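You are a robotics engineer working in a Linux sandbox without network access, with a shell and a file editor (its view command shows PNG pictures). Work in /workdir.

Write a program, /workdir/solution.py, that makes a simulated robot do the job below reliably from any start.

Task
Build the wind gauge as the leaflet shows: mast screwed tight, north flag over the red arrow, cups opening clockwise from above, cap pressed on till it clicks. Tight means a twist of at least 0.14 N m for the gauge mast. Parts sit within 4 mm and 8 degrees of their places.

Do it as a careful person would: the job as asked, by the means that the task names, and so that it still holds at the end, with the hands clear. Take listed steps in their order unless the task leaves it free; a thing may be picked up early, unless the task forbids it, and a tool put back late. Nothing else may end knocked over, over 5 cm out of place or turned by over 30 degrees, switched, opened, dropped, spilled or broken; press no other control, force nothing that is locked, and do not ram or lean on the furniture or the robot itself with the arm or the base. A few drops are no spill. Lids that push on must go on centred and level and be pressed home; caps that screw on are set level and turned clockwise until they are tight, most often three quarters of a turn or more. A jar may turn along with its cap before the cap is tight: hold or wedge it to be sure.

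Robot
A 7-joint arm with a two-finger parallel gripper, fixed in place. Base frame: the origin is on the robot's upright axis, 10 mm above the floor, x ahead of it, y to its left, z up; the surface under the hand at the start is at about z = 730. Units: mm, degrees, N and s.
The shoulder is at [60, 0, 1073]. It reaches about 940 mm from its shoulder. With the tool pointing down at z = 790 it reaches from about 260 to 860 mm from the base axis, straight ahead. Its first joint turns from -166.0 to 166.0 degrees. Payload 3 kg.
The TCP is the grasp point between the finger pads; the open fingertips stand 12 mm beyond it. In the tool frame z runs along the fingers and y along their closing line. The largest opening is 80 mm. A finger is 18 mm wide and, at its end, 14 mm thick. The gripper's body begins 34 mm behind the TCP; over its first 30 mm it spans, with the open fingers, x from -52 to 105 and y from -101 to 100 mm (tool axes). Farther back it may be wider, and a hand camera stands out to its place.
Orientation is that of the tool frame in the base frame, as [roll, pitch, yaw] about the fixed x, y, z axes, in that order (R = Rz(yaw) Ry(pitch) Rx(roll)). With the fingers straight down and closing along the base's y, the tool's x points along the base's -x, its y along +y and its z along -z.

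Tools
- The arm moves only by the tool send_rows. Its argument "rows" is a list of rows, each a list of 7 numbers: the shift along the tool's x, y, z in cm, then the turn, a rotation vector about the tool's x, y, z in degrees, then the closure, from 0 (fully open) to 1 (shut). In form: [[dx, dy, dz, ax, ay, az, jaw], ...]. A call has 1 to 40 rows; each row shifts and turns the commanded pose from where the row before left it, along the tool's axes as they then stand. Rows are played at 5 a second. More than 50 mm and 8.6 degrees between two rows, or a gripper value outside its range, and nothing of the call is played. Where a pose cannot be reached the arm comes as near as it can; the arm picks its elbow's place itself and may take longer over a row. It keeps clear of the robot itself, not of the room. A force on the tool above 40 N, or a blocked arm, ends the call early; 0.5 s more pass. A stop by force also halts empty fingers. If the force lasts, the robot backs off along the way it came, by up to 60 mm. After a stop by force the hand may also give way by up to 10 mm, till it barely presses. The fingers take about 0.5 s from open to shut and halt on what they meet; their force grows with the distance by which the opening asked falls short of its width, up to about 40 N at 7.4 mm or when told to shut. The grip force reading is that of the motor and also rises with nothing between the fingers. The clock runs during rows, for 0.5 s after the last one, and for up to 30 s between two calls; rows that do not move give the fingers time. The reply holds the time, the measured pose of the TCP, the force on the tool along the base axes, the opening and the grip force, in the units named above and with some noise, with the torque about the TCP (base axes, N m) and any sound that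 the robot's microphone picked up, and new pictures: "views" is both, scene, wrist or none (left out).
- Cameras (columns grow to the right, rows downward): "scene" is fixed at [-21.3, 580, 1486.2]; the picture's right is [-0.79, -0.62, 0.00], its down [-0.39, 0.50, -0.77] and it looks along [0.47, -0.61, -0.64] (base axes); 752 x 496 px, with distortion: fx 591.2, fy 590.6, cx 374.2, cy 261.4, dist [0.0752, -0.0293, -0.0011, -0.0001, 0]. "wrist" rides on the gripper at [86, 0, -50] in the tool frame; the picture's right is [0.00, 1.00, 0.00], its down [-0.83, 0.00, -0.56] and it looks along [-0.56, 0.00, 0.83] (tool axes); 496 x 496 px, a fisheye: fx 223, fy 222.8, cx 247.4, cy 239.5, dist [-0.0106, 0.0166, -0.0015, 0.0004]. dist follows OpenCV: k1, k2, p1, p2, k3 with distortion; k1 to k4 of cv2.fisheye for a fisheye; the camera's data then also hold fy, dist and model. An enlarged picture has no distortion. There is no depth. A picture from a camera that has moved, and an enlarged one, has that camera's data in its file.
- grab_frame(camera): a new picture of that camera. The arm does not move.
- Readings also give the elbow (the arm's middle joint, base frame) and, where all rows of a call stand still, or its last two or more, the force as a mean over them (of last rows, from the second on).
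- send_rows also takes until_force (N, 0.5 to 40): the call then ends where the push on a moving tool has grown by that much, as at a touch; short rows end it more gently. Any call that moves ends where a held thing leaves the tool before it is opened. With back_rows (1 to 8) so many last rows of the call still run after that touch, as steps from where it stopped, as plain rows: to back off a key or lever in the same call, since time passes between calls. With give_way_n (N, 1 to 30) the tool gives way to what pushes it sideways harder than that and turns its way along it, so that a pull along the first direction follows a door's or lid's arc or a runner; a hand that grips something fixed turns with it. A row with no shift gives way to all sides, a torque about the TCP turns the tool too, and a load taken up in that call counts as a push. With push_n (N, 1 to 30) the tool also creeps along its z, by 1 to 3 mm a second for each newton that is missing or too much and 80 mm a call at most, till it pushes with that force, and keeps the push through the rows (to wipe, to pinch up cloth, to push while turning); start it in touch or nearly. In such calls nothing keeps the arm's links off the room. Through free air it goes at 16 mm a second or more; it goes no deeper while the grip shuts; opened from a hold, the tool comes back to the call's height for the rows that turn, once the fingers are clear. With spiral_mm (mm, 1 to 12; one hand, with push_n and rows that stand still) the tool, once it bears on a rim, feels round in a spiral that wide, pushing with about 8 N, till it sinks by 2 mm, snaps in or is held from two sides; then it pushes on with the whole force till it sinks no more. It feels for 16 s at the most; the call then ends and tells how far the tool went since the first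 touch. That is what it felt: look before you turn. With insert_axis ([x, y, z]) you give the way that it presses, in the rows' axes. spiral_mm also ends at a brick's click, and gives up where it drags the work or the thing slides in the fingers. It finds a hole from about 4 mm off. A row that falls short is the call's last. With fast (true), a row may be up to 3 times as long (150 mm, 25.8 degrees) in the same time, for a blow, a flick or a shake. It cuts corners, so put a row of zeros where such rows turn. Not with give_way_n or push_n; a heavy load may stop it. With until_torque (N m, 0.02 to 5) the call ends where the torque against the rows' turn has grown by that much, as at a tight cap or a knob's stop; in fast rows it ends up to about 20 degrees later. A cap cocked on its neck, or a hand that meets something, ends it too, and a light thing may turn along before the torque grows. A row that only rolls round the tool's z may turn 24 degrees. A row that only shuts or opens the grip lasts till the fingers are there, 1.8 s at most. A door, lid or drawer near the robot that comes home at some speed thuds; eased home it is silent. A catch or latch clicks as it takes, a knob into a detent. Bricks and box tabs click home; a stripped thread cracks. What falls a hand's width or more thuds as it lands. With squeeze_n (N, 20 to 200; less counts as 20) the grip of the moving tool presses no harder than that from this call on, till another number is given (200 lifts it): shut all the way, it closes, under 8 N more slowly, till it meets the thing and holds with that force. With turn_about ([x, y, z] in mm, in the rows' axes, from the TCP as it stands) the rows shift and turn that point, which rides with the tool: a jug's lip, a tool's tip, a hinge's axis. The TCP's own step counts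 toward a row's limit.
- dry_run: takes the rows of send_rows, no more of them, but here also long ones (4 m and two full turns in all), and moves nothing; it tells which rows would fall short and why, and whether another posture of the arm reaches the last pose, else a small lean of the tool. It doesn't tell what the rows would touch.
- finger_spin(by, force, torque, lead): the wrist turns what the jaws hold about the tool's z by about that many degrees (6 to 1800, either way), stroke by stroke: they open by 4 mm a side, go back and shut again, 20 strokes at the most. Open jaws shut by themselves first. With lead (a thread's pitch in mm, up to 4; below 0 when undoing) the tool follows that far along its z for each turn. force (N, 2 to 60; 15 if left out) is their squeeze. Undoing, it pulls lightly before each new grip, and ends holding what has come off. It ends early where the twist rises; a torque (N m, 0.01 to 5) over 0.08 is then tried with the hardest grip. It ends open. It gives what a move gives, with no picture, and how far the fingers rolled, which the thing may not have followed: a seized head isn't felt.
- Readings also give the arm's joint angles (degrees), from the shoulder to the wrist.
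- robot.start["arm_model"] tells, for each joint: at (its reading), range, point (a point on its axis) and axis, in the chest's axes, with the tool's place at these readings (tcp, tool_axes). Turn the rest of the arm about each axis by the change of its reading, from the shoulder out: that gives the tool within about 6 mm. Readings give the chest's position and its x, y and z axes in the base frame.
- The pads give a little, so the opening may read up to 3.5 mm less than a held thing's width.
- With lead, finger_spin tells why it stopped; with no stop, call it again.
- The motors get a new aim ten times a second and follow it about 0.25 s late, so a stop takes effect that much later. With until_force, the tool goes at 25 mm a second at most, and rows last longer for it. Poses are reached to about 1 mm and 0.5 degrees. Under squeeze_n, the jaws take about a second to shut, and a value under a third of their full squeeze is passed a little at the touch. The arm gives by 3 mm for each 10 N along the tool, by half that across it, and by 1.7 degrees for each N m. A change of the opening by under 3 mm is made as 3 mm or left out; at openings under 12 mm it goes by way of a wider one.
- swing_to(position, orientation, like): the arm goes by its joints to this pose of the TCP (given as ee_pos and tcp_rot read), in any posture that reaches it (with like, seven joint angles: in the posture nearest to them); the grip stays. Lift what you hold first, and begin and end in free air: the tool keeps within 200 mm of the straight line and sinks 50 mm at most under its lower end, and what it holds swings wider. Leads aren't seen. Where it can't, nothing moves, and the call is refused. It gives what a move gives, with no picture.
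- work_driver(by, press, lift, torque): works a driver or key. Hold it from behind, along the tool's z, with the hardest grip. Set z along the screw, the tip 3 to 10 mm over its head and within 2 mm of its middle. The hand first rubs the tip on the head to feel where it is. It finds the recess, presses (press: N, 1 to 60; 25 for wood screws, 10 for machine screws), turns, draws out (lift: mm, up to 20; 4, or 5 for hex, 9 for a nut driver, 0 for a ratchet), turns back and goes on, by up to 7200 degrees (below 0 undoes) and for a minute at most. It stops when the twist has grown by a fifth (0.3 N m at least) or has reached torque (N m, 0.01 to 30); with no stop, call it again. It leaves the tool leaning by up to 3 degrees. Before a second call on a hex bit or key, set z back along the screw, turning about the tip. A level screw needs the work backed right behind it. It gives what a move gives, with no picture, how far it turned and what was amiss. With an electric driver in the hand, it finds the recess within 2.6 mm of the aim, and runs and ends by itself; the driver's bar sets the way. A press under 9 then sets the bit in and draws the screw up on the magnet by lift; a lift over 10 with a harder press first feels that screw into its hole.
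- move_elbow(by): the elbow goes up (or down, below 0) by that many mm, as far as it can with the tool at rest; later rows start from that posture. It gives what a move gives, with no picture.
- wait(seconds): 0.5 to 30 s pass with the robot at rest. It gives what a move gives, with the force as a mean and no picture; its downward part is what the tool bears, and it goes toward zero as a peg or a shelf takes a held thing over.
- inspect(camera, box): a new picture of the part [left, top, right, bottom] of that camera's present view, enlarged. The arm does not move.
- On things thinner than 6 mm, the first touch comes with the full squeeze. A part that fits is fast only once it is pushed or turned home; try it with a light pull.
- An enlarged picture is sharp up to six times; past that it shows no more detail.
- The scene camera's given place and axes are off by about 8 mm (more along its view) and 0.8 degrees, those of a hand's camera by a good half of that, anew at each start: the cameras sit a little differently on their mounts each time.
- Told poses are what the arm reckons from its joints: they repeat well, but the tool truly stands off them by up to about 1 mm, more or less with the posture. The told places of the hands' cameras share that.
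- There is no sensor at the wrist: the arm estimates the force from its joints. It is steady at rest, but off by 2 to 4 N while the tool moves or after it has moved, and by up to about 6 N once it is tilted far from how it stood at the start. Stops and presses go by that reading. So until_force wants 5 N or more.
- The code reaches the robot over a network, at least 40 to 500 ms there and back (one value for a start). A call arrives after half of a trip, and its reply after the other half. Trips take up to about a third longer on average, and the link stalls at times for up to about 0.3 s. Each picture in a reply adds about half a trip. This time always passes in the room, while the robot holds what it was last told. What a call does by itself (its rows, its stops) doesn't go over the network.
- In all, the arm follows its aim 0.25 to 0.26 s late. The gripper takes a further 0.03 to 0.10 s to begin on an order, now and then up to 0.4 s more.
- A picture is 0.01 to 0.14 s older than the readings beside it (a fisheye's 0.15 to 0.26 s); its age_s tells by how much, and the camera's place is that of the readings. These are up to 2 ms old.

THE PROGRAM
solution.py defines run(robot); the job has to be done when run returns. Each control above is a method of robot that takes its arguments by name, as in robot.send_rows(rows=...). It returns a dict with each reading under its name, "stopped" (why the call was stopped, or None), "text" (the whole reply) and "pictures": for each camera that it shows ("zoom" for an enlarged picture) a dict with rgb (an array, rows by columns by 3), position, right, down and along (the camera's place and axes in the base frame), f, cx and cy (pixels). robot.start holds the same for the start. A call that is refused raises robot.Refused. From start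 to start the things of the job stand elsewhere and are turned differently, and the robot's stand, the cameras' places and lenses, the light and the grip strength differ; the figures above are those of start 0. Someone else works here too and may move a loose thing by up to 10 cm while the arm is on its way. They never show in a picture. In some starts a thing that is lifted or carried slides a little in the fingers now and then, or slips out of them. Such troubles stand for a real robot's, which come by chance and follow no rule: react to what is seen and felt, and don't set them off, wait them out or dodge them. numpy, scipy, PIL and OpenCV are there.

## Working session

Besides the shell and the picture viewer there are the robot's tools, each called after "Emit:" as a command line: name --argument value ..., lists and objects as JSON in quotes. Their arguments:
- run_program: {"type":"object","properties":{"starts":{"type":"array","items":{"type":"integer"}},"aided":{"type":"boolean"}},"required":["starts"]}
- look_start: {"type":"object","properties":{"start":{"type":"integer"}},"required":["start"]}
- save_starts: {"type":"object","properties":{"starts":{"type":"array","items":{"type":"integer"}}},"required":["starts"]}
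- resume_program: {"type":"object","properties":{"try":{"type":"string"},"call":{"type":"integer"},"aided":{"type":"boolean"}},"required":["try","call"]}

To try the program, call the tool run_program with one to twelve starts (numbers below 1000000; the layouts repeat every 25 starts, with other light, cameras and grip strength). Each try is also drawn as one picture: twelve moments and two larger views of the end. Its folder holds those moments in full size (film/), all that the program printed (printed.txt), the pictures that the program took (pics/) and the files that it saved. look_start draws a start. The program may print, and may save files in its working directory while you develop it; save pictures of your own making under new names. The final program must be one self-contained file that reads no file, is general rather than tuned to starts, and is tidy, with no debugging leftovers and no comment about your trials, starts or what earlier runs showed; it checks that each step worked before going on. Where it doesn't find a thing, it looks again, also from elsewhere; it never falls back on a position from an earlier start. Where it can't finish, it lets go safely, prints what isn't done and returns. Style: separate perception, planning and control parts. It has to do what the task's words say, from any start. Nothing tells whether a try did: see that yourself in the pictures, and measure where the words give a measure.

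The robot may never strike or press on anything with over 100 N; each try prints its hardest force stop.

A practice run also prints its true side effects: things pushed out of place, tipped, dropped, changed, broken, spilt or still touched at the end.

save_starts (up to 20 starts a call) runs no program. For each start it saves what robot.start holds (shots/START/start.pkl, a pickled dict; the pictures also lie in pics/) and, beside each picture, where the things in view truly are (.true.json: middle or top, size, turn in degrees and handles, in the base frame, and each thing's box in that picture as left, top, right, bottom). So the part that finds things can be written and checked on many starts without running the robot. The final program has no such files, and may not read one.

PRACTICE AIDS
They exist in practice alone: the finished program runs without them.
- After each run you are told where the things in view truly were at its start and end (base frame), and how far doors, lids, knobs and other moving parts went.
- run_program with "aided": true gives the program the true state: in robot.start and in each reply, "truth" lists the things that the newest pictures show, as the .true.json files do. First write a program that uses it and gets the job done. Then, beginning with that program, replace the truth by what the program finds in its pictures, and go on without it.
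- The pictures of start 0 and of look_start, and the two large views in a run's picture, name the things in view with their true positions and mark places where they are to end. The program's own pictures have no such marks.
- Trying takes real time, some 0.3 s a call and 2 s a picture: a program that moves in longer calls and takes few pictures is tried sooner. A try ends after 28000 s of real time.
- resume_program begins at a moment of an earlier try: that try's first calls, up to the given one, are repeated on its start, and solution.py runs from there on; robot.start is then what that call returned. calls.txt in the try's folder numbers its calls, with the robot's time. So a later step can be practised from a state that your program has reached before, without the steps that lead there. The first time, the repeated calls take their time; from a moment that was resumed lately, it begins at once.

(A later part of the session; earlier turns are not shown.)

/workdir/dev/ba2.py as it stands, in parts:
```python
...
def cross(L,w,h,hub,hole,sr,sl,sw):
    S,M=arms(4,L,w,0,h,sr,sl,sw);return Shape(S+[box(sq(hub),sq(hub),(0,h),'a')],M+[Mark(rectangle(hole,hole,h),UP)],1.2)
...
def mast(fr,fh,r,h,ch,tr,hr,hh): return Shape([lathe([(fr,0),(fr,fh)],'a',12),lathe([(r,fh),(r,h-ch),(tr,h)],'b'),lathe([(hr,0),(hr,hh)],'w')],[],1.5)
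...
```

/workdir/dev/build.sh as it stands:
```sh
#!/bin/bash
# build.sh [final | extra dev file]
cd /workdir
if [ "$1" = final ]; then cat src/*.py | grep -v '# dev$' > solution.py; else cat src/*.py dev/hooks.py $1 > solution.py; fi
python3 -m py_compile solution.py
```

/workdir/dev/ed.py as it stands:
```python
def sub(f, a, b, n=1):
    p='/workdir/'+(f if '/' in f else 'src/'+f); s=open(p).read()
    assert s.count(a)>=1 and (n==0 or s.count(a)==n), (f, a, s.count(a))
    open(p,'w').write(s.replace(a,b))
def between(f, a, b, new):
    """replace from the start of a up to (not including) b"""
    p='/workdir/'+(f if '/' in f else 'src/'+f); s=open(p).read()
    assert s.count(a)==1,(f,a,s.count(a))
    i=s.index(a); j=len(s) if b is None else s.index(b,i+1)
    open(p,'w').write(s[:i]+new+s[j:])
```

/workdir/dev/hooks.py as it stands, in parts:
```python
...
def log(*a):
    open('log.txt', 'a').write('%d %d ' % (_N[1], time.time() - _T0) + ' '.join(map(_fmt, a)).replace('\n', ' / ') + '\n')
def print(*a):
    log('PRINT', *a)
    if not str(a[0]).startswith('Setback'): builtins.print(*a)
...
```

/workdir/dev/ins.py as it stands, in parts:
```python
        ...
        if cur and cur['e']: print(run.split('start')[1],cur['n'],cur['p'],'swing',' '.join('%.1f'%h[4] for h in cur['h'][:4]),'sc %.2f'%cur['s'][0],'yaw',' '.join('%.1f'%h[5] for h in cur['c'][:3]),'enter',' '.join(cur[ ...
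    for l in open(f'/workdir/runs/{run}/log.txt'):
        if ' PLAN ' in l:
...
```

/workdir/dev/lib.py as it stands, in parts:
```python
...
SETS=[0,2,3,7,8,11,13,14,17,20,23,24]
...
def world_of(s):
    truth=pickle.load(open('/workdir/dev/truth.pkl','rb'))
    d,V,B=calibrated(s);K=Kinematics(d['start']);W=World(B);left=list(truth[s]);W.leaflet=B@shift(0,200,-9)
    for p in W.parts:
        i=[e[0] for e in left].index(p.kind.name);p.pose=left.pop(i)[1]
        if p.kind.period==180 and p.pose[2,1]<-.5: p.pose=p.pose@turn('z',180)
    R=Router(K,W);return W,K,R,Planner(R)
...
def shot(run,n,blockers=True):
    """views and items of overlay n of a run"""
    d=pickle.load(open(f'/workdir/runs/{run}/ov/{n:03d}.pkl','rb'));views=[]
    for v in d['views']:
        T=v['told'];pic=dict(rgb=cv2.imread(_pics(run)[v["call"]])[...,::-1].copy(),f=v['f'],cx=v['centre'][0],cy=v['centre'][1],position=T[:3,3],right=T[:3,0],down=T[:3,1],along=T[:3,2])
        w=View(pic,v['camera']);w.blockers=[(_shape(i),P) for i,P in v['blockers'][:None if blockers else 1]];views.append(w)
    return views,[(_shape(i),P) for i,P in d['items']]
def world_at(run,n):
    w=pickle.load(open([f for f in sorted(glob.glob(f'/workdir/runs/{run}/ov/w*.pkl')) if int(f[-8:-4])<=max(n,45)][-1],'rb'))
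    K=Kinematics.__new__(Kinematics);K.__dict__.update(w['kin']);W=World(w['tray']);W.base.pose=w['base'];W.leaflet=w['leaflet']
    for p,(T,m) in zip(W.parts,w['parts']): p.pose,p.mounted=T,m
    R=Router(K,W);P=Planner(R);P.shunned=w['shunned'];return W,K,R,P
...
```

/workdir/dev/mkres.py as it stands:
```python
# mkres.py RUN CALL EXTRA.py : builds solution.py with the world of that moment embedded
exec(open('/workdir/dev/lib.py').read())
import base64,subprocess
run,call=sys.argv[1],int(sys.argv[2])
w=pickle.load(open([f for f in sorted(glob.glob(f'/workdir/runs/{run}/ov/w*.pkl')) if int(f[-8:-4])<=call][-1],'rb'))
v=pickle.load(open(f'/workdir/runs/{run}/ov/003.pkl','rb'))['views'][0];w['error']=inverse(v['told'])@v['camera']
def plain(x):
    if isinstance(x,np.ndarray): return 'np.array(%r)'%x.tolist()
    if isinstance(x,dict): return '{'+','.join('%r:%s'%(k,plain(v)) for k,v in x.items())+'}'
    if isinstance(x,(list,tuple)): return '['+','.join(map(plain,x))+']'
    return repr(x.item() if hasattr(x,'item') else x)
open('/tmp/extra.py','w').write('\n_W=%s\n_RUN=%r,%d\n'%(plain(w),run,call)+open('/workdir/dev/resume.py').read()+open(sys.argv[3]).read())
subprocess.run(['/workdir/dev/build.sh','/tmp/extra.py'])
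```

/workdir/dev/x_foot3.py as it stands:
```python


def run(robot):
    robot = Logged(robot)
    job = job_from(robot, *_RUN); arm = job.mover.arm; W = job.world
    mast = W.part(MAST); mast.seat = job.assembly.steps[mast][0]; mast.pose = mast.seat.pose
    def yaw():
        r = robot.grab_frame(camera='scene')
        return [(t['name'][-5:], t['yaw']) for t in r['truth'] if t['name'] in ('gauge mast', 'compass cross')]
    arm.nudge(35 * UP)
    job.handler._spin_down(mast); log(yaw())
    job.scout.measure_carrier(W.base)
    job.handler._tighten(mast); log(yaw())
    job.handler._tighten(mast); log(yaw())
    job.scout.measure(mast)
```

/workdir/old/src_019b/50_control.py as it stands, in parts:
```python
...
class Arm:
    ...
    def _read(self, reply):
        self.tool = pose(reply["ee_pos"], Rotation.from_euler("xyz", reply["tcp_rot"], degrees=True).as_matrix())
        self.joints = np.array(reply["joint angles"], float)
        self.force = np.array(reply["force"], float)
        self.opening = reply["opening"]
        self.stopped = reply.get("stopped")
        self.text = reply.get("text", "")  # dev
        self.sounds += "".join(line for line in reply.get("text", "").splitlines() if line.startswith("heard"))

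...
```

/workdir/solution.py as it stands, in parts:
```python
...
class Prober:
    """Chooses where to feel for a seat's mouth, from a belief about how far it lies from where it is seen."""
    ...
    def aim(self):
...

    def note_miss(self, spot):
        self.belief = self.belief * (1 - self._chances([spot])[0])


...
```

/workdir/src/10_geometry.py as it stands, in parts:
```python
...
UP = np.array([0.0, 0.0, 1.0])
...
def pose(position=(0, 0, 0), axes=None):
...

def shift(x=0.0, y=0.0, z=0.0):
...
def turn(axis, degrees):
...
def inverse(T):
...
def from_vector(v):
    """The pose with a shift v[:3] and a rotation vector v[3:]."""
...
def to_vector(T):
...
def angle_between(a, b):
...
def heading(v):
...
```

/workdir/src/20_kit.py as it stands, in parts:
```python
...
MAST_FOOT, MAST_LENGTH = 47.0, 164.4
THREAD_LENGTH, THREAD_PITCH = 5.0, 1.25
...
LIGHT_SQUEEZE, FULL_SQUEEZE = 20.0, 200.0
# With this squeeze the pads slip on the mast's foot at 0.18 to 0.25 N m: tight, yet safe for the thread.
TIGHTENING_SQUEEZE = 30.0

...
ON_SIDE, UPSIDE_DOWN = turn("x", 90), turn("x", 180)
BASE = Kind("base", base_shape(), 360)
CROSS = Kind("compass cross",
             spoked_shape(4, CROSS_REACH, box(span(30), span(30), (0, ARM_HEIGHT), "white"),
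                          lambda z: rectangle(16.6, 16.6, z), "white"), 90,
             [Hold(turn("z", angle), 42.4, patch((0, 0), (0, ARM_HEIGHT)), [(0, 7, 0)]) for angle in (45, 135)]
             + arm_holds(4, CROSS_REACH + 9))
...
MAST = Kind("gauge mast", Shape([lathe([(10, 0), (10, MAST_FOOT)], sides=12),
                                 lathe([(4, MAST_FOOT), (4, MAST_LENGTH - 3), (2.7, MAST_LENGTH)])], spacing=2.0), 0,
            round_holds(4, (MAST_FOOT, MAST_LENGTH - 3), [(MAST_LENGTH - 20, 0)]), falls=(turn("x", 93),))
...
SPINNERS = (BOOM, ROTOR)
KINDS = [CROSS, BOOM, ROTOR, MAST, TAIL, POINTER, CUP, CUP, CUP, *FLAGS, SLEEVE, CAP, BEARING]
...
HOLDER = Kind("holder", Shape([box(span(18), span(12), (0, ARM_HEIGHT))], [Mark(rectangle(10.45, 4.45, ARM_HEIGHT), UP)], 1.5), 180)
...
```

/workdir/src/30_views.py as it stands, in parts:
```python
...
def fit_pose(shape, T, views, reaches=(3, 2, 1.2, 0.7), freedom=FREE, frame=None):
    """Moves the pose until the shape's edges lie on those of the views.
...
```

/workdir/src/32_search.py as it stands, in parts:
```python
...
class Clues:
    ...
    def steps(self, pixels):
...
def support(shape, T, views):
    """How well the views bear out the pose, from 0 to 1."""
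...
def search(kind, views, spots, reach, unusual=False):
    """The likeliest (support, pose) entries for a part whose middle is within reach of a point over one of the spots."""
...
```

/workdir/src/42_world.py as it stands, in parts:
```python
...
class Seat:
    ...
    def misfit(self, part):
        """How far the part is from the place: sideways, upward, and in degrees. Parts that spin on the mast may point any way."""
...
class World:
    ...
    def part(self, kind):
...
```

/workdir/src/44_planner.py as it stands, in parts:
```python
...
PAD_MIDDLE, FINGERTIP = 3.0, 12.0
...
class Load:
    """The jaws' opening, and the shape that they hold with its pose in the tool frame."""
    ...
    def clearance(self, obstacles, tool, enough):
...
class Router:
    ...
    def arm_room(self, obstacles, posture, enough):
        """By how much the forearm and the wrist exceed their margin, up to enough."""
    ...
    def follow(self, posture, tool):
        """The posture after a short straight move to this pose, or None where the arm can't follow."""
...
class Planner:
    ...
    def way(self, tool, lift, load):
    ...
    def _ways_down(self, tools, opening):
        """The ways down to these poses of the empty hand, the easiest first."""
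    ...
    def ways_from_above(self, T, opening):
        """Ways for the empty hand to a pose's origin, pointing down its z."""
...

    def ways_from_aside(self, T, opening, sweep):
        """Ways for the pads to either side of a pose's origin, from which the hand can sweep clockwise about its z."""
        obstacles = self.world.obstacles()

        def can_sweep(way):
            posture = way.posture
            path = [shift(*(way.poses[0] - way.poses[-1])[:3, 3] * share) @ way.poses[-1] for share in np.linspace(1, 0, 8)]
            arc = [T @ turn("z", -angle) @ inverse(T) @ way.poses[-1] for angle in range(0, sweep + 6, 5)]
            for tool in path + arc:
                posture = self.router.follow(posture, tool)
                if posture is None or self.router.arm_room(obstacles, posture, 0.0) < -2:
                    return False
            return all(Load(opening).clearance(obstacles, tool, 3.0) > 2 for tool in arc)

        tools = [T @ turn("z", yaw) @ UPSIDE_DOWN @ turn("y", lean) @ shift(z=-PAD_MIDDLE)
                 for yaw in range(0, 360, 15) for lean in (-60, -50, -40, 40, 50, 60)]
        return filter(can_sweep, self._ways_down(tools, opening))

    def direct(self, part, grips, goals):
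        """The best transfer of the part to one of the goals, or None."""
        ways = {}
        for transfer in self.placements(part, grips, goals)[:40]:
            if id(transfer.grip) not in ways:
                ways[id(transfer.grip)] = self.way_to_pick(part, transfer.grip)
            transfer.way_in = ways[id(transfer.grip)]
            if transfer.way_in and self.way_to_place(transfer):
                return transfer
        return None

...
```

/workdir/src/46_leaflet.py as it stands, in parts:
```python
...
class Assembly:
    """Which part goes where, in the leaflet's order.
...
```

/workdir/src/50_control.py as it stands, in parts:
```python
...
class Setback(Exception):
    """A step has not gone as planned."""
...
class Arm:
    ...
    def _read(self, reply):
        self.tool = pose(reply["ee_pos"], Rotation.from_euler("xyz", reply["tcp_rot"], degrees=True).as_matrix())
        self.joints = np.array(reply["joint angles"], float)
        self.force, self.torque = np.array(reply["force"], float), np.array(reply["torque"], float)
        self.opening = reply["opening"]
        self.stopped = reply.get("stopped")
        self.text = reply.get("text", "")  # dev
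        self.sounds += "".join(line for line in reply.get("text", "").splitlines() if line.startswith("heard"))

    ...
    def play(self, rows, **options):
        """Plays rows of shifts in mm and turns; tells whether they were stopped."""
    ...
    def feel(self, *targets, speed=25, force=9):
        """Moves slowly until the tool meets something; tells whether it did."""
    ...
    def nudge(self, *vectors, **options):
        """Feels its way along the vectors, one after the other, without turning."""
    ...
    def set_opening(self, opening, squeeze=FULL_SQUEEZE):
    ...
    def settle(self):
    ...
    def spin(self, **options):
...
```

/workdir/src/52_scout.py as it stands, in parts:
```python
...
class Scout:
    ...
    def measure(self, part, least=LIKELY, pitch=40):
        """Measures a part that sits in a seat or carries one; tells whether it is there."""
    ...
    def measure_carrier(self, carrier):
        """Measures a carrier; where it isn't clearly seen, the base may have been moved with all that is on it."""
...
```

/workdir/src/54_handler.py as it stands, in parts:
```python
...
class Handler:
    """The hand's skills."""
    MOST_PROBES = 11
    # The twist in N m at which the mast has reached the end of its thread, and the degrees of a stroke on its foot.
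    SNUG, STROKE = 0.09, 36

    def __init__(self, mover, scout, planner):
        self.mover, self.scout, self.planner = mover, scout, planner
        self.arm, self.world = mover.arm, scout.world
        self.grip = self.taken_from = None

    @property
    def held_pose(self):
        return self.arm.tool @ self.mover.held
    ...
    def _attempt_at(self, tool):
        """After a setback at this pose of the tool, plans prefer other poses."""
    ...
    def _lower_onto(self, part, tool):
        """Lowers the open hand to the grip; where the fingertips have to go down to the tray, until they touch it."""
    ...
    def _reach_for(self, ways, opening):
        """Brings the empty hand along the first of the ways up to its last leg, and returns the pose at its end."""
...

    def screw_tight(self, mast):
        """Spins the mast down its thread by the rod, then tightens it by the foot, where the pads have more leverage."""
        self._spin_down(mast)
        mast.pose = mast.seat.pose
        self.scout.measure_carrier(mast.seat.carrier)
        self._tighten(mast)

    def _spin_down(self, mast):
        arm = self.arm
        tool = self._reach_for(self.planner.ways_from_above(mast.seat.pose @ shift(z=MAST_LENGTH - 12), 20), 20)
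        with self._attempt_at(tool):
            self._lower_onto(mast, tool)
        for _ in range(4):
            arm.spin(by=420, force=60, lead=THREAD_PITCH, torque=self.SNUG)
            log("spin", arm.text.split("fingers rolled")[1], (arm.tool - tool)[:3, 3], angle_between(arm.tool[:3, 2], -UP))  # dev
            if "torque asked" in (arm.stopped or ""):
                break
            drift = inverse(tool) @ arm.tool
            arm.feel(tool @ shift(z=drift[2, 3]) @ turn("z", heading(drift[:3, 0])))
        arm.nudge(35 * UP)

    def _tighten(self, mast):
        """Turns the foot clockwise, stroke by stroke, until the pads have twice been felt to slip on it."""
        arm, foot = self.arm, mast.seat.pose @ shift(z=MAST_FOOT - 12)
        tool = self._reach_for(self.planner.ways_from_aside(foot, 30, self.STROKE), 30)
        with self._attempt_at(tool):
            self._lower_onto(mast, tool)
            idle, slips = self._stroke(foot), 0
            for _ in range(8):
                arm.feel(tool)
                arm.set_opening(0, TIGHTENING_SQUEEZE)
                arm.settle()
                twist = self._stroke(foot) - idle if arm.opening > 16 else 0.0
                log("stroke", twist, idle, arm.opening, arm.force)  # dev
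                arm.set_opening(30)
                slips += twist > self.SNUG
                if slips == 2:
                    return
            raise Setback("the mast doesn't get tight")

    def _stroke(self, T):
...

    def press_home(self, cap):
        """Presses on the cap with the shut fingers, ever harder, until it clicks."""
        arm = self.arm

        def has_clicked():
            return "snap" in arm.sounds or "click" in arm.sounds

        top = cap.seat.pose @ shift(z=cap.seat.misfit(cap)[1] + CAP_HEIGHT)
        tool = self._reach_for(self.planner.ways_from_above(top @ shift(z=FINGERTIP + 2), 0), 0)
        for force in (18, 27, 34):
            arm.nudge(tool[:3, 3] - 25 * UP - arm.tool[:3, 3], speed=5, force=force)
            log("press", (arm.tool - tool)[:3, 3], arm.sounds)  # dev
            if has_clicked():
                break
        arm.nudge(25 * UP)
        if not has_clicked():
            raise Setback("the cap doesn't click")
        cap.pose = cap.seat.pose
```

```bash
cd /workdir && cat > /tmp/e3.py <<'EOF'
exec(open('/workdir/dev/ed.py').read())
between('44_planner.py','    def ways_from_aside(self','    def direct(self','''    def ways_from_aside(self, T, opening, sweep):
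        """Ways for the pads to either side of a pose's origin, from which the hand can sweep clockwise about its z."""
        obstacles = self.world.obstacles()

        def arc(tool):
            return [T @ turn("z", -angle) @ inverse(T) @ tool for angle in np.linspace(0, sweep, 5)]

        def arm_follows(way):
            posture, (gate, _, tool) = way.posture, way.poses
            for step in [shift(*(gate - tool)[:3, 3] * share) @ tool for share in np.linspace(1, 0, 8)] + arc(tool):
                posture = self.router.follow(posture, step)
                if posture is None or self.router.arm_room(obstacles, posture, 0.0) < -2:
                    return False
            return True

        tools = [T @ turn("z", yaw) @ UPSIDE_DOWN @ turn("y", lean) @ shift(z=-PAD_MIDDLE)
                 for yaw in range(0, 360, 2) for lean in (-60, -55, 80)]
        tools = [tool for tool in tools if all(Load(opening).clearance(obstacles, step, 2.0) > 1.5 for step in arc(tool))]
        return filter(arm_follows, self._ways_down(tools, opening))

''')
sub('54_handler.py','SNUG, STROKE = 0.09, 36','SNUG, STROKE = 0.09, 28')
EOF
python3 /tmp/e3.py; cat > dev/foottest.py <<'EOF'
exec(open('/workdir/dev/lib.py').read())
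for s in SETS+[4,5,6,9,10,12,15,16,18,19,21,22,1]:
    if s in SETS: W,K,R,P=world_of(s)
    else:
        run=('019' if s!=1 else '018')+f'_start{s}'
        r=world_at(run,int(sorted(glob.glob(f'/workdir/runs/{run}/ov/w*.pkl'))[0][-8:-4]));W,K,R,P=r[:4]
    A=Assembly(P)
    for k in (CROSS,MAST):
        p=W.part(k);p.seat=A.steps[p][0];p.pose=p.seat.pose
    foot=p.pose@shift(z=MAST_FOOT-12);ob=W.obstacles();t0=time.time()
    ws=list(P.ways_from_aside(foot,30,28))
    print(s,round(time.time()-t0),list(dict.fromkeys((round(angle_between(w.poses[-1][:3,2],-UP)*np.sign(w.poses[-1][2,0])),int(heading((inverse(W.tray)@w.poses[-1])[:3,2])//90)) for w in ws)))
EOF
python3 dev/foottest.py
```

```text
0 2 [(-60, -2), (-55, -2), (-60, 1), (80, 1), (-55, 1), (-55, -1), (-60, -1)]
2 1 [(-60, 1), (80, 1), (-55, 1), (80, 0), (-55, 0), (-60, 0)]
3 1 [(80, 1), (80, 0), (-55, 0), (-60, 0)]
7 2 [(80, 1), (80, 0), (-55, 0), (-60, 0)]
8 2 [(-60, 1), (80, 1), (-55, 1), (80, 0), (-60, -1), (-55, -1), (-55, 0), (-60, 0)]
11 2 [(-60, -2), (-55, -2), (-60, 1), (80, 1), (-55, 1), (80, 0), (-60, -1), (-55, -1)]
13 2 [(-60, -2), (-55, -2), (-60, 1), (80, 1), (-55, 1), (80, 0), (-55, 0)]
14 2 [(80, 1), (80, 0), (-55, -1), (-55, 0), (-60, 0)]
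17 1 [(-60, 1), (-55, 1), (80, 1), (-55, 0), (80, 0), (-60, 0)]
20 2 [(-60, 1), (-55, 1), (80, 1), (80, 0), (-55, 0), (-60, 0)]
23 2 [(-60, 1), (80, 1), (-55, 1), (80, 0), (-55, 0), (-60, 0)]
24 3 [(-60, -2), (-55, -2), (-60, 1), (80, 1), (-55, 1), (80, 0), (-60, -1), (-55, -1), (-55, 0), (-60, 0)]
4 2 [(-60, -2), (-55, -2), (80, 1), (-55, 1), (80, 0), (-60, -1), (-55, -1), (-55, 0), (-60, 0)]
5 2 [(-60, -2), (-60, 1), (80, 1), (-55, 1), (-60, -1), (-55, -1)]
6 2 [(-60, 1), (80, 1), (-55, 1), (80, 0), (-55, 0), (-60, 0)]
9 3 [(80, -1), (-60, 1), (80, 1), (-55, 1), (-60, -2), (80, 0), (-60, -1), (-55, -1), (-55, 0), (-60, 0)]
10 2 [(-60, -2), (-55, -2), (-60, 1), (80, 1), (-55, 1), (80, -2), (-60, -1), (-55, -1), (-55, 0)]
12 2 [(-60, 1), (80, 1), (-55, 1), (80, 0), (-55, 0), (-60, 0)]
15 2 [(80, 1), (80, 0), (-55, 0), (-60, 0)]
16 3 [(-60, -2), (80, 1), (80, 0), (-55, -1), (-55, 0)]
18 2 [(-60, -2), (80, -1), (-55, -2), (-60, 1), (80, 1), (-55, 1), (80, 0), (-60, -1), (-55, -1)]
19 2 [(-60, -2), (-55, -2), (-60, 1), (80, 1), (-55, 1), (-60, -1), (-55, -1)]
21 3 [(-60, -2), (-55, -2), (-60, 1), (80, 1), (-55, 1), (80, 0), (-60, -1), (-55, -1), (-55, 0), (-60, 0)]
22 2 [(80, 1), (80, 0), (-55, -1), (-55, 0), (-60, 0)]
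1 4 [(-60, 1), (80, 1), (-55, 1), (-55, 0), (-60, 0)]
```

```bash
cd /workdir && python3 dev/mkres.py 019_start5 197 dev/x_foot3.py
```

```text
(no output)
```

Emit:
resume_program --try "019_start5" --call 197 --aided true

```text
start 5: the program ran to its end; ended at 723 s after 177 calls; force stops 0; side effects: none; picture: runs/024_start5/film.png
truly, at the start (base frame, mm): compass cross middle [179.0, 659.0, 749.0], turned 158.0 degrees; north flag middle [778.0, 72.0, 748.0], turned 87.0 degrees; east flag middle [414.0, 286.0, 748.0], turned 119.0 degrees; south flag middle [671.0, 120.0, 748.0], turned -23.0 degrees; west flag middle [767.0, 241.0, 748.0], turned -7.0 degrees; brass bearing middle [242.0, 392.0, 747.0], turned -45.0 degrees; vane boom middle [73.0, 526.0, 751.0], turned -58.0 degrees; spacer sleeve middle [362.0, 340.0, 771.0], turned 154.0 degrees; three-armed rotor middle [385.0, 533.0, 751.0], turned -42.0 degrees; vane tail middle [569.0, 126.0, 774.0], turned -42.0 degrees; vane pointer middle [653.0, 51.0, 771.0], turned -42.0 degrees; wind cup middle [671.0, 366.0, 762.0], turned 58.0 degrees; wind cup middle [707.0, -16.0, 753.0], turned 160.0 degrees; wind cup middle [842.0, 195.0, 756.0], turned 12.0 degrees; gauge mast middle [466.0, 210.0, 825.0], turned -42.0 degrees; mast cap middle [341.0, 302.0, 752.0], turned 22.0 degrees
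truly, at the end (base frame, mm): compass cross middle [491.0, 389.0, 799.0], turned -133.0 degrees; north flag middle [778.0, 72.0, 748.0], turned 87.0 degrees; east flag middle [196.0, 478.0, 748.0], turned 0.0 degrees; south flag middle [671.0, 120.0, 748.0], turned -23.0 degrees; west flag middle [767.0, 241.0, 748.0], turned -7.0 degrees; brass bearing middle [242.0, 392.0, 747.0], turned -45.0 degrees; vane boom middle [73.0, 526.0, 751.0], turned -58.0 degrees; spacer sleeve middle [363.0, 340.0, 771.0], turned 154.0 degrees; three-armed rotor middle [385.0, 532.0, 751.0], turned -42.0 degrees; vane tail middle [569.0, 125.0, 774.0], turned -42.0 degrees; vane pointer middle [653.0, 51.0, 771.0], turned -42.0 degrees; wind cup middle [670.0, 365.0, 761.0], turned 57.0 degrees; wind cup middle [708.0, -16.0, 753.0], turned 160.0 degrees; wind cup middle [842.0, 195.0, 756.0], turned 12.0 degrees; gauge mast middle [491.0, 389.0, 889.0], turned -55.0 degrees; mast cap middle [341.0, 302.0, 752.0], turned 22.0 degrees
```

```bash
cd /workdir && cat runs/024_start5/log.txt | cut -c1-200; cat runs/024_start5/printed.txt | tail
```

```text
10 81 spin : 332.0 / strokes: 4 / stopped: the twist at the wrist rose to the torque asked for [-0.6 0.2 -2] 0.20
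12 84 [('cross', -131.0), (' mast', -45.0)]
20 94 #1 measure base 0.80 [0 0.2 0.2 0 0 0]
39 113 torques [23 20 11 17 -8 -1 26 2 15 1 13 12 10 10]
56 171 torques [19 24 20 37 16 18 2 12 15 23 26 18 3 11]
56 171 stroke 0.07 0.11 19.40 [-1.1 3.4 -1.9]
74 231 torques [13 24 27 22 27 26 25 4 15 25 25 20 21 28]
74 231 stroke 0.11 0.11 19.40 [-0.8 0.6 -1.7]
92 290 torques [21 18 29 39 32 18 13 10 24 25 11 27 19 19]
92 290 stroke 0.11 0.11 19.40 [-2.6 0.1 -0.7]
94 293 [('cross', -132.0), (' mast', -53.0)]
115 312 torques [13 11 24 11 -5 3 7 7 1 4 3 9 4 -3]
132 367 torques [12 23 16 23 21 28 22 7 5 -1 17 7 4 4]
132 367 stroke 0.07 0.06 19.40 [-2.2 -0.8 -1.6]
150 424 torques [19 9 29 33 32 24 22 23 10 12 8 20 14 29]
150 424 stroke 0.14 0.06 19.40 [0.4 0.6 -0.7]
168 481 torques [5 30 21 26 32 19 36 27 16 22 19 20 31 37]
168 481 stroke 0.18 0.06 19.40 [1.4 2.7 -2]
170 486 [('cross', -133.0), (' mast', -55.0)]
177 494 #2 measure gauge mast 0.71 [-0.4 0.1 0.3 0 0 0]
```

```bash
cd /workdir && cat runs/021_start5/log.txt | cut -c1-130; cat runs/020_start19/log.txt | cut -c1-130
```

```text
4 487 0.09 [('cross', -131.0), (' mast', -46.0)] : 322.0 strokes: 4 stopped: the twist at the wrist
6 514 0.10 [('cross', -131.0), (' mast', -46.0)] : 1.0 strokes: 2 stopped: the twist at the wrist r
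8 545 0.11 [('cross', -131.0), (' mast', -45.0)] : 13.0 strokes: 2 stopped: the twist at the wrist 
17 559 free 0.04 29.9 
19 562 free 0.07 3.4 stopped in row 4: the torque grew by the amount asked; the commanded p
21 564 free 0.10 5.0 stopped in row 4: the torque grew by the amount asked; the commanded p
23 566 free 0.15 1.6 stopped in row 3: the torque grew by the amount asked; the commanded p
27 578 held 0.10 0.6 stopped in row 2: the torque grew by the amount asked; the commanded p
29 581 [('cross', -131.0), (' mast', -44.0)]
33 593 held 0.12 2.0 stopped in row 3: the torque grew by the amount asked; the commanded p
35 596 [('cross', -131.0), (' mast', -45.0)]
39 608 held 0.14 1.2 stopped in row 3: the torque grew by the amount asked; the commanded p
41 611 [('cross', -131.0), (' mast', -45.0)]
45 623 held 0.16 0.6 stopped in row 2: the torque grew by the amount asked; the commanded p
47 626 [('cross', -131.0), (' mast', -45.0)]
51 647 held 0.18 29.5 stopped in row 15: the torque grew by the amount asked; the commanded 
53 651 [('cross', -131.0), (' mast', -50.0)]
57 668 held 0.20 12.5 stopped in row 8: the torque grew by the amount asked; the commanded p
59 672 [('cross', -131.0), (' mast', -50.0)]
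63 688 held 0.22 10.2 stopped in row 6: the torque grew by the amount asked; the commanded p
65 692 [('cross', -131.0), (' mast', -50.0)]
69 707 held 0.25 6.4 stopped in row 5: the torque grew by the amount asked; the commanded p
71 710 [('cross', -131.0), (' mast', -50.0)]
75 732 held 0.30 29.6 
77 736 [('cross', -132.0), (' mast', -50.0)]
4 572 PRINT [('cross', -41.0), (' mast', -167.0)] : 21.0 / strokes: 2 / stopped: the twist at the wrist rose to the torque asked f
6 599 PRINT 0.04 [('cross', -41.0), (' mast', -175.0)] : 9.0 strokes: 2 stopped: the twist at the wrist r
8 641 PRINT 0.06 [('cross', -41.0), (' mast', 65.0)] : 120.0 strokes: 2
10 683 PRINT 0.08 [('cross', -41.0), (' mast', -55.0)] : 120.0 strokes: 2
12 737 PRINT 0.10 [('cross', -41.0), (' mast', -144.0)] : 82.0 strokes: 3 stopped: the twist at the wrist 
14 767 PRINT 0.12 [('cross', -41.0), (' mast', -145.0)] : 1.0 strokes: 2 stopped: the twist at the wrist r
16 796 PRINT 0.14 [('cross', -41.0), (' mast', -146.0)] : 1.0 strokes: 2 stopped: the twist at the wrist r
18 821 PRINT 0.16 [('cross', -41.0), (' mast', -147.0)] : 1.0 strokes: 2 stopped: the twist at the wrist r
20 847 PRINT 0.18 [('cross', -41.0), (' mast', -148.0)] : 2.0 strokes: 2 stopped: the twist at the wrist r
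28 857 PRINT [3.2 2.7 99.9 129.1 53.3 -74.7] [35.4 54.9 10 73.8 27.4 100.6 -146.3]
30 865 PRINT shut 20 ['force: [0.6, 0.3, 0.2]', 'torque: [-0.22, -0.19, 0.64]', 'opening: 19.5', 'gripper_force: 17.9']
32 870 PRINT 0 ['force: [0.5, 1.9, 0.3]', 'torque: [-0.23, -0.26, 0.47]', 'opening: 19.5', 'gripper_force: 18.3'] [('cross', -41.0
34 875 PRINT 1 ['force: [0.4, 4.0, -0.4]', 'torque: [-0.09, 0.03, 0.48]', 'opening: 19.5', 'gripper_force: 18.8'] [('cross', -41.0
36 881 PRINT 2 ['force: [0.5, 2.7, -0.1]', 'torque: [-0.1, -0.09, 0.5]', 'opening: 19.5', 'gripper_force: 18.6'] [('cross', -41.0)
38 888 PRINT 3 ['force: [1.1, 1.8, -0.9]', 'torque: [0.07, -0.05, 0.59]', 'opening: 19.4', 'gripper_force: 18.1'] [('cross', -41.0
39 892 PRINT rest ['force: [0.5, 2.9, -1.0]', 'torque: [0.2, -0.03, 0.37]', 'opening: 19.4', 'gripper_force: 18.3']
40 895 PRINT open ['force: [1.5, 0.1, -0.6]', 'torque: [-0.02, 0.03, 0.46]', 'opening: 30.4', 'gripper_force: 0.1']
43 904 PRINT shut 20 ['force: [1.3, -1.2, -0.5]', 'torque: [-0.06, -0.2, 0.26]', 'opening: 19.4', 'gripper_force: 19.9']
45 910 PRINT 0 ['force: [2.5, 0.2, -1.5]', 'torque: [0.05, 0.11, 0.45]', 'opening: 19.4', 'gripper_force: 20.1'] [('cross', -41.0)
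47 917 PRINT 1 ['force: [1.2, 0.2, -1.8]', 'torque: [0.01, 0.19, 0.42]', 'opening: 19.5', 'gripper_force: 20.4'] [('cross', -41.0)
49 923 PRINT 2 ['force: [1.5, -0.6, -0.2]', 'torque: [0.0, 0.12, 0.45]', 'opening: 19.5', 'gripper_force: 20.0'] [('cross', -41.0)
51 930 PRINT 3 ['force: [0.3, -0.9, -2.3]', 'torque: [0.06, 0.04, 0.42]', 'opening: 19.4', 'gripper_force: 20.3'] [('cross', -41.0
52 935 PRINT rest ['force: [1.0, -0.6, -2.3]', 'torque: [0.1, 0.14, 0.35]', 'opening: 19.4', 'gripper_force: 20.5']
53 937 PRINT open ['force: [0.6, -1.8, -2.3]', 'torque: [0.06, 0.06, 0.18]', 'opening: 30.4', 'gripper_force: 0.1']
56 946 PRINT shut 200 ['force: [0.9, 0.1, 1.1]', 'torque: [-0.22, -0.31, 0.43]', 'opening: 19.2', 'gripper_force: 39.6']
58 952 PRINT 0 ['force: [1.6, -0.6, 0.6]', 'torque: [-0.05, -0.26, 0.51]', 'opening: 19.2', 'gripper_force: 40.3'] [('cross', -41.
60 959 PRINT 1 ['force: [1.9, 0.7, -0.8]', 'torque: [0.15, 0.02, 0.56]', 'opening: 18.9', 'gripper_force: 39.4'] [('cross', -41.0)
62 965 PRINT 2 ['force: [1.8, 0.9, -0.2]', 'torque: [0.06, -0.05, 0.65]', 'opening: 19.0', 'gripper_force: 40.2'] [('cross', -41.0
64 972 PRINT 3 ['force: [1.8, -0.2, 0.0]', 'torque: [-0.04, -0.06, 0.48]', 'opening: 19.2', 'gripper_force: 39.9'] [('cross', -41.
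65 977 PRINT rest ['force: [1.4, -0.5, 0.0]', 'torque: [-0.02, -0.29, 0.21]', 'opening: 19.2', 'gripper_force: 40.6']
66 979 PRINT open ['force: [1.6, -1.6, 0.1]', 'torque: [0.05, -0.01, 0.15]', 'opening: 30.2', 'gripper_force: 0.1']
```

```bash
cd /workdir && cat > /tmp/e4.py <<'EOF'
exec(open('/workdir/dev/ed.py').read())
between('54_handler.py','    def screw_tight(self, mast):','    def press_home(self, cap):','''    def screw_tight(self, mast):
        """Spins the mast down its thread by the rod, then tightens it by the foot, where the pads have more leverage."""
        is_snug = self._spin_down(mast)
        mast.pose = mast.seat.pose
        self.scout.measure_carrier(mast.seat.carrier)
        if not is_snug and not (self.scout.measure(mast) and mast.seat.misfit(mast)[1] < 1.5):
            raise Setback("the mast doesn't go down its thread")
        self._tighten(mast)

    def _spin_down(self, mast):
        """Turns the rod clockwise; tells whether the end of the thread was felt twice running. A weak grip may slip before."""
        arm, stops = self.arm, 0
        tool = self._reach_for(self.planner.ways_from_above(mast.seat.pose @ shift(z=MAST_LENGTH - 12), 20), 20)
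        with self._attempt_at(tool):
            self._lower_onto(mast, tool)
        for angle in (540, 540, 420, 150, 90, 90):
            arm.spin(by=angle, force=60, lead=THREAD_PITCH, torque=SNUG_TWIST)
            log("spin", arm.text.split("fingers rolled")[1], (arm.tool - tool)[:3, 3], angle_between(arm.tool[:3, 2], -UP))  # dev
            stops = stops + 1 if "torque asked" in (arm.stopped or "") else 0
            if stops == 2:
                break
            drift = inverse(tool) @ arm.tool
            arm.feel(tool @ shift(z=drift[2, 3]) @ turn("z", heading(drift[:3, 0])))
        arm.nudge(35 * UP)
        return stops == 2

    def _tighten(self, mast):
        """Turns the foot clockwise in strokes that each go far past tight, so that the pads slip on it like a clutch."""
        arm, foot = self.arm, mast.seat.pose @ shift(z=MAST_FOOT - 12)
        tool = self._reach_for(self.planner.ways_from_aside(foot, 30, self.STROKE), 30)
        with self._attempt_at(tool):
            self._lower_onto(mast, tool)
            for _ in range(4):
                arm.set_opening(0, TIGHTENING_SQUEEZE)
                arm.settle()
                step = to_vector(inverse(arm.tool) @ foot @ turn("z", -1) @ inverse(foot) @ arm.tool)
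                has_turned = 16 < arm.opening < 22 and not arm.play([step] * self.STROKE, until_force=15)
                log("stroke", has_turned, arm.opening, arm.force, arm.text.split("gripper_force")[1][:7], angle_between(arm.tool[:3, 2], -UP))  # dev
                arm.set_opening(30)
                if not has_turned or arm.feel(tool):
                    raise Setback("the hand can't turn the mast's foot")

''')
sub('54_handler.py','''    MOST_PROBES = 11
    # The twist in N m at which the mast has reached the end of its thread, and the degrees of a stroke on its foot.
    SNUG, STROKE = 0.09, 28
''','''    MOST_PROBES = 11
    # By so many degrees the hand can turn about the mast, with its camera between two arms of the cross.
    STROKE = 28
''')
sub('20_kit.py','''# With this squeeze the pads slip on the mast's foot at 0.18 to 0.25 N m: tight, yet safe for the thread.
TIGHTENING_SQUEEZE = 30.0''','''# The snug twist marks the end of the mast's thread. With the tightening squeeze the pads slip
# on its foot at about 0.2 N m, which is tight and does the thread no harm.
SNUG_TWIST, TIGHTENING_SQUEEZE = 0.085, 30.0''')
sub('50_control.py','''        self.force, self.torque = np.array(reply["force"], float), np.array(reply["torque"], float)
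''','''        self.force = np.array(reply["force"], float)
''')
EOF
python3 /tmp/e4.py; dev/build.sh; grep -n "def fit_pose" -A42 src/30_views.py
```

```text
186:def fit_pose(shape, T, views, reaches=(3, 2, 1.2, 0.7), freedom=FREE, frame=None):
187-    """Moves the pose until the shape's edges lie on those of the views.
188-
189-    freedom tells how far the pose may be off along and about the axes of frame,
190-    which by default are the base's axes through the shape's middle. The errors
191-    of a view's edges go together, so each view counts the same however many it has.
192-    """
193-    frame = pose(apply(T, shape.middle)) if frame is None else frame
194-    start = inverse(frame) @ T
195-    prior = np.diag(1 / np.square(freedom, dtype=float))
196-    change = np.zeros(6)
197-    for reach in reaches:
198-        matches = [m for m in (match_edges(shape, T, view, reach) for view in views) if len(m.index)]
199-        for narrowing in (0.7, 0.45, 0.3):
200-            normal, gradient = prior.copy(), prior @ change
201-            for match in matches:
202-                misses = match.misses(T)
203-                slopes = _slopes(match, T, frame, change[:3])
204-                width = max(0.7, narrowing * reach * match.scale)
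205-                trust = VIEW_TRUST / (len(misses) + 30) / match.scale ** 2
206-                weights = trust * match.weights / (1 + (misses / width) ** 2) ** 2
207-                normal += slopes.T @ (slopes * weights[:, None])
208-                gradient += slopes.T @ (weights * misses)
209-            change -= np.linalg.solve(normal + np.eye(6) * 2e-3, gradient)
210-            T = frame @ from_vector(change) @ start
211-    return T
212-
213-
214-def _slopes(match, T, frame, pivot):
215-    """How each miss grows with shifts along and turns about the frame's axes."""
216-    view, points = match.view, apply(T, match.points)
217-    local = view.local(points)
218-    depth = local[:, 2:]
219-    slope = np.c_[match.normals, -np.sum(match.normals * local[:, :2] / depth, axis=1)] * view.f / depth
220-    slope = slope @ view.camera[:3, :3].T @ frame[:3, :3]
221-    return np.c_[slope, np.radians(np.cross(apply(inverse(frame), points) - pivot, slope))]
```

```bash
cd /workdir && cat > dev/carrtest.py <<'EOF'
exec(open('/workdir/dev/lib.py').read())
import re
for run in sys.argv[1:]:
    out=[]
    for l in open(f'/workdir/runs/{run}/log.txt'):
        m=re.search(r'#(\d+) carrier (.*) (\d\.\d\d) \[(.*)\]',l)
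        if not m: continue
        views,items=shot(run,int(m.group(1)));kind=[k for k in KINDS+[BASE,HOLDER] if k.name==m.group(2)][0]
        d=np.array(m.group(4).split(),float);T0=items[0][1]@inverse(from_vector(d))
        freedom = (0.5, 0.5, 0.2, 1, 1, 3) if kind in SPINNERS else (0.6, 0.6, 0.2, 0.01, 0.01, 0.3)
        T=fit_pose(kind.shape,T0,views,(2.5,1.5,.8,.5),freedom,pose(T0[:3,3]))
        n=to_vector(inverse(T0)@T)
        out.append('%s %s %.2f>%.2f %s>%s'%(m.group(1),kind.name[-5:],support(kind.shape,items[0][1],views),support(kind.shape,T,views),d[[0,1,5]].round(1),n[[0,1,5]].round(1)))
    print(run,re.sub(' +',' ','; '.join(out)))
EOF
python3 dev/carrtest.py 019_start10 019_start22
```

```text
019_start10 16 base 0.56>0.53 [ 0.2 0.3 -0. ]>[ 0.2 0.2 -0. ]; 24 base 0.71>0.71 [ 0. 0.2 -0. ]>[0. 0.2 0. ]; 37 cross 0.87>0.85 [0.6 0.1 0.1]>[0.5 0.1 0.1]; 44 older 0.19>0.19 [ 0. -0.1 0. ]>[ 0. -0.1 0. ]; 46 older 0.25>0.20 [ 0. -0.4 0. ]>[ 0. -0.2 0. ]; 48 older 0.25>0.25 [ 0. -0.1 0. ]>[ 0. -0.1 0. ]; 50 older 0.17>0.16 [ 0. -0.2 -0. ]>[ 0. -0.1 0. ]; 52 older 0.18>0.17 [ 0. -0.2 0. ]>[ 0. -0.1 0. ]; 54 older 0.18>0.17 [ 0. -0.3 0. ]>[ 0. -0.1 0. ]; 56 older 0.26>0.26 [ 0. -0.1 0. ]>[-0. -0.1 0. ]; 58 older 0.20>0.20 [ 0. -0.1 0. ]>[ 0. -0.1 0. ]; 60 older 0.20>0.20 [ 0. -0.1 0. ]>[ 0. -0.1 0. ]; 62 older 0.22>0.18 [ 0. -0.4 0. ]>[ 0. -0.1 0. ]; 64 older 0.18>0.19 [ 0. -0.1 0. ]>[ 0. -0.1 0. ]; 70 older 0.88>0.88 [-0. 0.6 0. ]>[-0. 0.6 0. ]; 81 cross 0.55>0.55 [ 0.2 -0. -0. ]>[ 0.2 0. -0. ]; 89 cross 0.84>0.79 [0.3 1. 0.1]>[0.3 0.8 0.1]; 100 cross 0.84>0.82 [0.6 0.1 0.2]>[0.6 0.1 0.2]; 102 cross 0.86>0.86 [-0.1 0. -0. ]>[-0.1 0. -0. ]; 104 cross 0.87>0.86 [ 0.1 -0.2 0. ]>[ 0.1 -0.2 -0. ]; 106 cross 0.84>0.84 [-0.1 0.1 -0. ]>[-0.1 0.1 -0. ]; 108 cross 0.89>0.89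 [0.1 0.1 0. ]>[0.1 0.1 0. ]; 110 cross 0.87>0.87 [-0.1 -0.1 -0. ]>[-0.1 -0.1 -0. ]; 112 cross 0.91>0.91 [0.1 0. 0. ]>[ 0.1 -0. 0. ]; 114 cross 0.88>0.88 [-0.1 -0.1 -0.1]>[-0.1 -0.1 -0.1]; 116 cross 0.89>0.89 [0.1 0.1 0.1]>[0.1 0.1 0.1]; 118 cross 0.87>0.86 [0. 0.2 0. ]>[-0. 0.2 0. ]; 120 cross 0.87>0.87 [ 0.2 -0.1 -0. ]>[ 0.2 -0.1 0. ]; 126 cross 0.86>0.86 [ 0.4 -0. 0.1]>[ 0.4 -0. 0.1]; 135 cross 0.84>0.84 [-0.1 -0.3 0.1]>[-0.1 -0.3 0.1]; 143 mast 0.74>0.74 [-0.3 0.3 0. ]>[-0.3 0.3 0. ]; 151 mast 0.67>0.89 [ 0. 0.5 -0. ]>[0. 0.8 0. ]; 159 boom 0.67>0.67 [-0.2 -0.2 0.6]>[-0.2 -0.2 0.6]; 161 boom 0.70>0.70 [-0. 0. 0.1]>[0. 0. 0.1]; 169 boom 0.77>0.78 [0.1 0.2 0.9]>[0.1 0.3 0.9]; 171 boom 0.64>0.69 [0.2 0. 0.1]>[ 0.2 0.1 -0. ]; 173 boom 0.60>0.61 [ 0.1 0.1 -0.5]>[ 0.1 0.1 -0.6]; 175 boom 0.71>0.71 [-0. 0. -0.1]>[-0. 0.2 -0.3]; 177 boom 0.77>0.75 [ 0. 0. -0.4]>[ 0. 0.1 -0.5]; 185 mast 0.60>0.62 [-0.4 0. 0. ]>[-0.5 -0. 0. ]; 193 mast 0.00>0.00 [0. 0. 0.]>[0. 0. 0.]; 201 rotor 0.79>0.79 [-0.3 0.1 0.2]>[-0.4 0.1 0.2]; 203 rotor 0.84>0.84 [-0.1 0. -0.5]>[-0.2 0. -0.5]; 219 rotor 0.73>0.74 [ 0.2 0.1 -0.1]>[ 0.4 -0. -0. ]; 221 rotor 0.72>0.73 [0.1 0. 0.2]>[ 0.1 -0.1 0.2]; 223 rotor 0.72>0.74 [-0.1 -0.1 0.3]>[-0.2 -0.4 0.4]; 225 rotor 0.70>0.70 [ 0. -0.1 -1.2]>[ 0.1 -0.3 -1.1]; 233 rotor 0.81>0.82 [0.2 0. 1.2]>[0.4 0.1 1.3]; 235 rotor 0.71>0.72 [0.1 0. 0.5]>[0.2 0.1 0.5]; 243 mast 0.70>0.81 [-0.5 0.1 0. ]>[-0.6 0.1 0. ]
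019_start22 10 base 0.85>0.85 [ 0.1 -0.2 -0. ]>[ 0.1 -0.2 -0. ]; 18 base 0.66>0.66 [-0.1 0.1 0. ]>[-0.1 0.1 0. ]; 31 cross 0.95>0.94 [-0.5 -0. -0. ]>[-0.4 -0. -0. ]; 38 older 0.91>0.91 [-0.2 -0.2 -0. ]>[-0.2 -0.2 -0. ]; 46 cross 0.87>0.84 [ 0.7 -0.1 -0. ]>[ 0.7 -0.1 -0. ]; 54 cross 0.91>0.91 [ 0.2 -0.3 -0. ]>[ 0.1 -0.3 -0. ]; 65 cross 0.91>0.91 [-0. 0.1 0. ]>[-0. 0.1 0. ]; 74 cross 0.91>0.91 [-0.4 -0.2 0. ]>[-0.4 -0.2 0. ]; 85 mast 0.74>0.74 [-0.2 0.1 0. ]>[-0.2 0.1 0. ]; 93 mast 0.64>0.68 [-0. -0.1 0. ]>[-0. -0.1 0. ]; 101 boom 0.90>0.90 [-0. -0. 0.4]>[-0. -0. 0.4]; 103 boom 0.77>0.77 [ 0. -0.3 -0.1]>[ 0. -0.3 -0.1]; 111 boom 0.79>0.80 [0. 0. 0.2]>[0. 0.1 0.1]; 113 boom 0.88>0.90 [ 0.1 0.1 -0.3]>[ 0.2 0.1 -0.3]; 127 mast 0.92>0.91 [-0. -0. 0.]>[-0.1 -0. 0. ]; 135 mast 0.76>0.82 [ 0. -0.1 0. ]>[-0. -0.3 0. ]; 146 rotor 0.77>0.77 [-0.2 0.5 0.2]>[-0.2 0.6 0.2]; 148 rotor 0.61>0.62 [-0.1 0. -0.1]>[-0.1 -0. -0. ]; 159 rotor 0.91>0.92 [-0.1 0.2 -0.4]>[-0.1 0.2 -0.4]; 161 rotor 0.84>0.84 [-0. 0.1 -0.2]>[-0. 0. -0.2]; 169 rotor 0.78>0.78 [-0.1 0.3 0.1]>[-0. 0.2 0.2]; 171 rotor 0.69>0.68 [ 0.2 0. -0.5]>[ 0.1 -0. -0.4]; 179 mast 0.63>0.65 [ 0.3 -0.1 -0. ]>[ 0.3 -0.1 -0. ]
```

```bash
cd /workdir && (python3 -m pyflakes solution.py 2>&1 | head); cat > /tmp/t.py <<'EOF'
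exec(open('/workdir/dev/lib.py').read())
p=Prober()
for k in range(11):
    a=p.aim();print(a,end=' ');p.note_miss(a)
print(np.r_[-3, 3:13.1:3])
import ast,builtins
src=open('/workdir/solution.py').read();tree=ast.parse(src)
defs={n.name for n in ast.walk(tree) if isinstance(n,(ast.FunctionDef,ast.ClassDef))}|{n.id for n in ast.walk(tree) if isinstance(n,ast.Name) and isinstance(n.ctx,ast.Store)}|{a.arg for n in ast.walk(tree) if isinstance(n,ast.arguments) for a in n.args+n.kwonlyargs+[x for x in (n.vararg,n.kwarg) if x]}|{(a.asname or a.name) for n in ast.walk(tree) if isinstance(n,(ast.Import,ast.ImportFrom)) for a in n.names}
print({n.id for n in ast.walk(tree) if isinstance(n,ast.Name)}-defs-set(dir(builtins)))
EOF
python3 /tmp/t.py; grep -n "way_to_any\|_reach_from_above\|TWISTS\|PROBES" src/*.py; rm -rf old/src_025; cp -r src old/src_025; df -h /workdir | tail -1
```

```text
python3.13: No module named pyflakes
[0. 0.] [-0.6  0.9] [ 0.9 -0.9] [-1.5 -1.2] [1.8 1.2] [-1.5  1.8] [ 0.6 -2.7] [ 3.  -0.9] [0.6 3. ] [-3.  0.] [-2.1 -3. ] [-3.  3.  6.  9. 12.]
{'setback'}
src/54_handler.py:35:    MOST_PROBES = 11
src/54_handler.py:150:            for _ in range(self.MOST_PROBES):
/dev/vda        252G  4.5G   77G   6% /
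```

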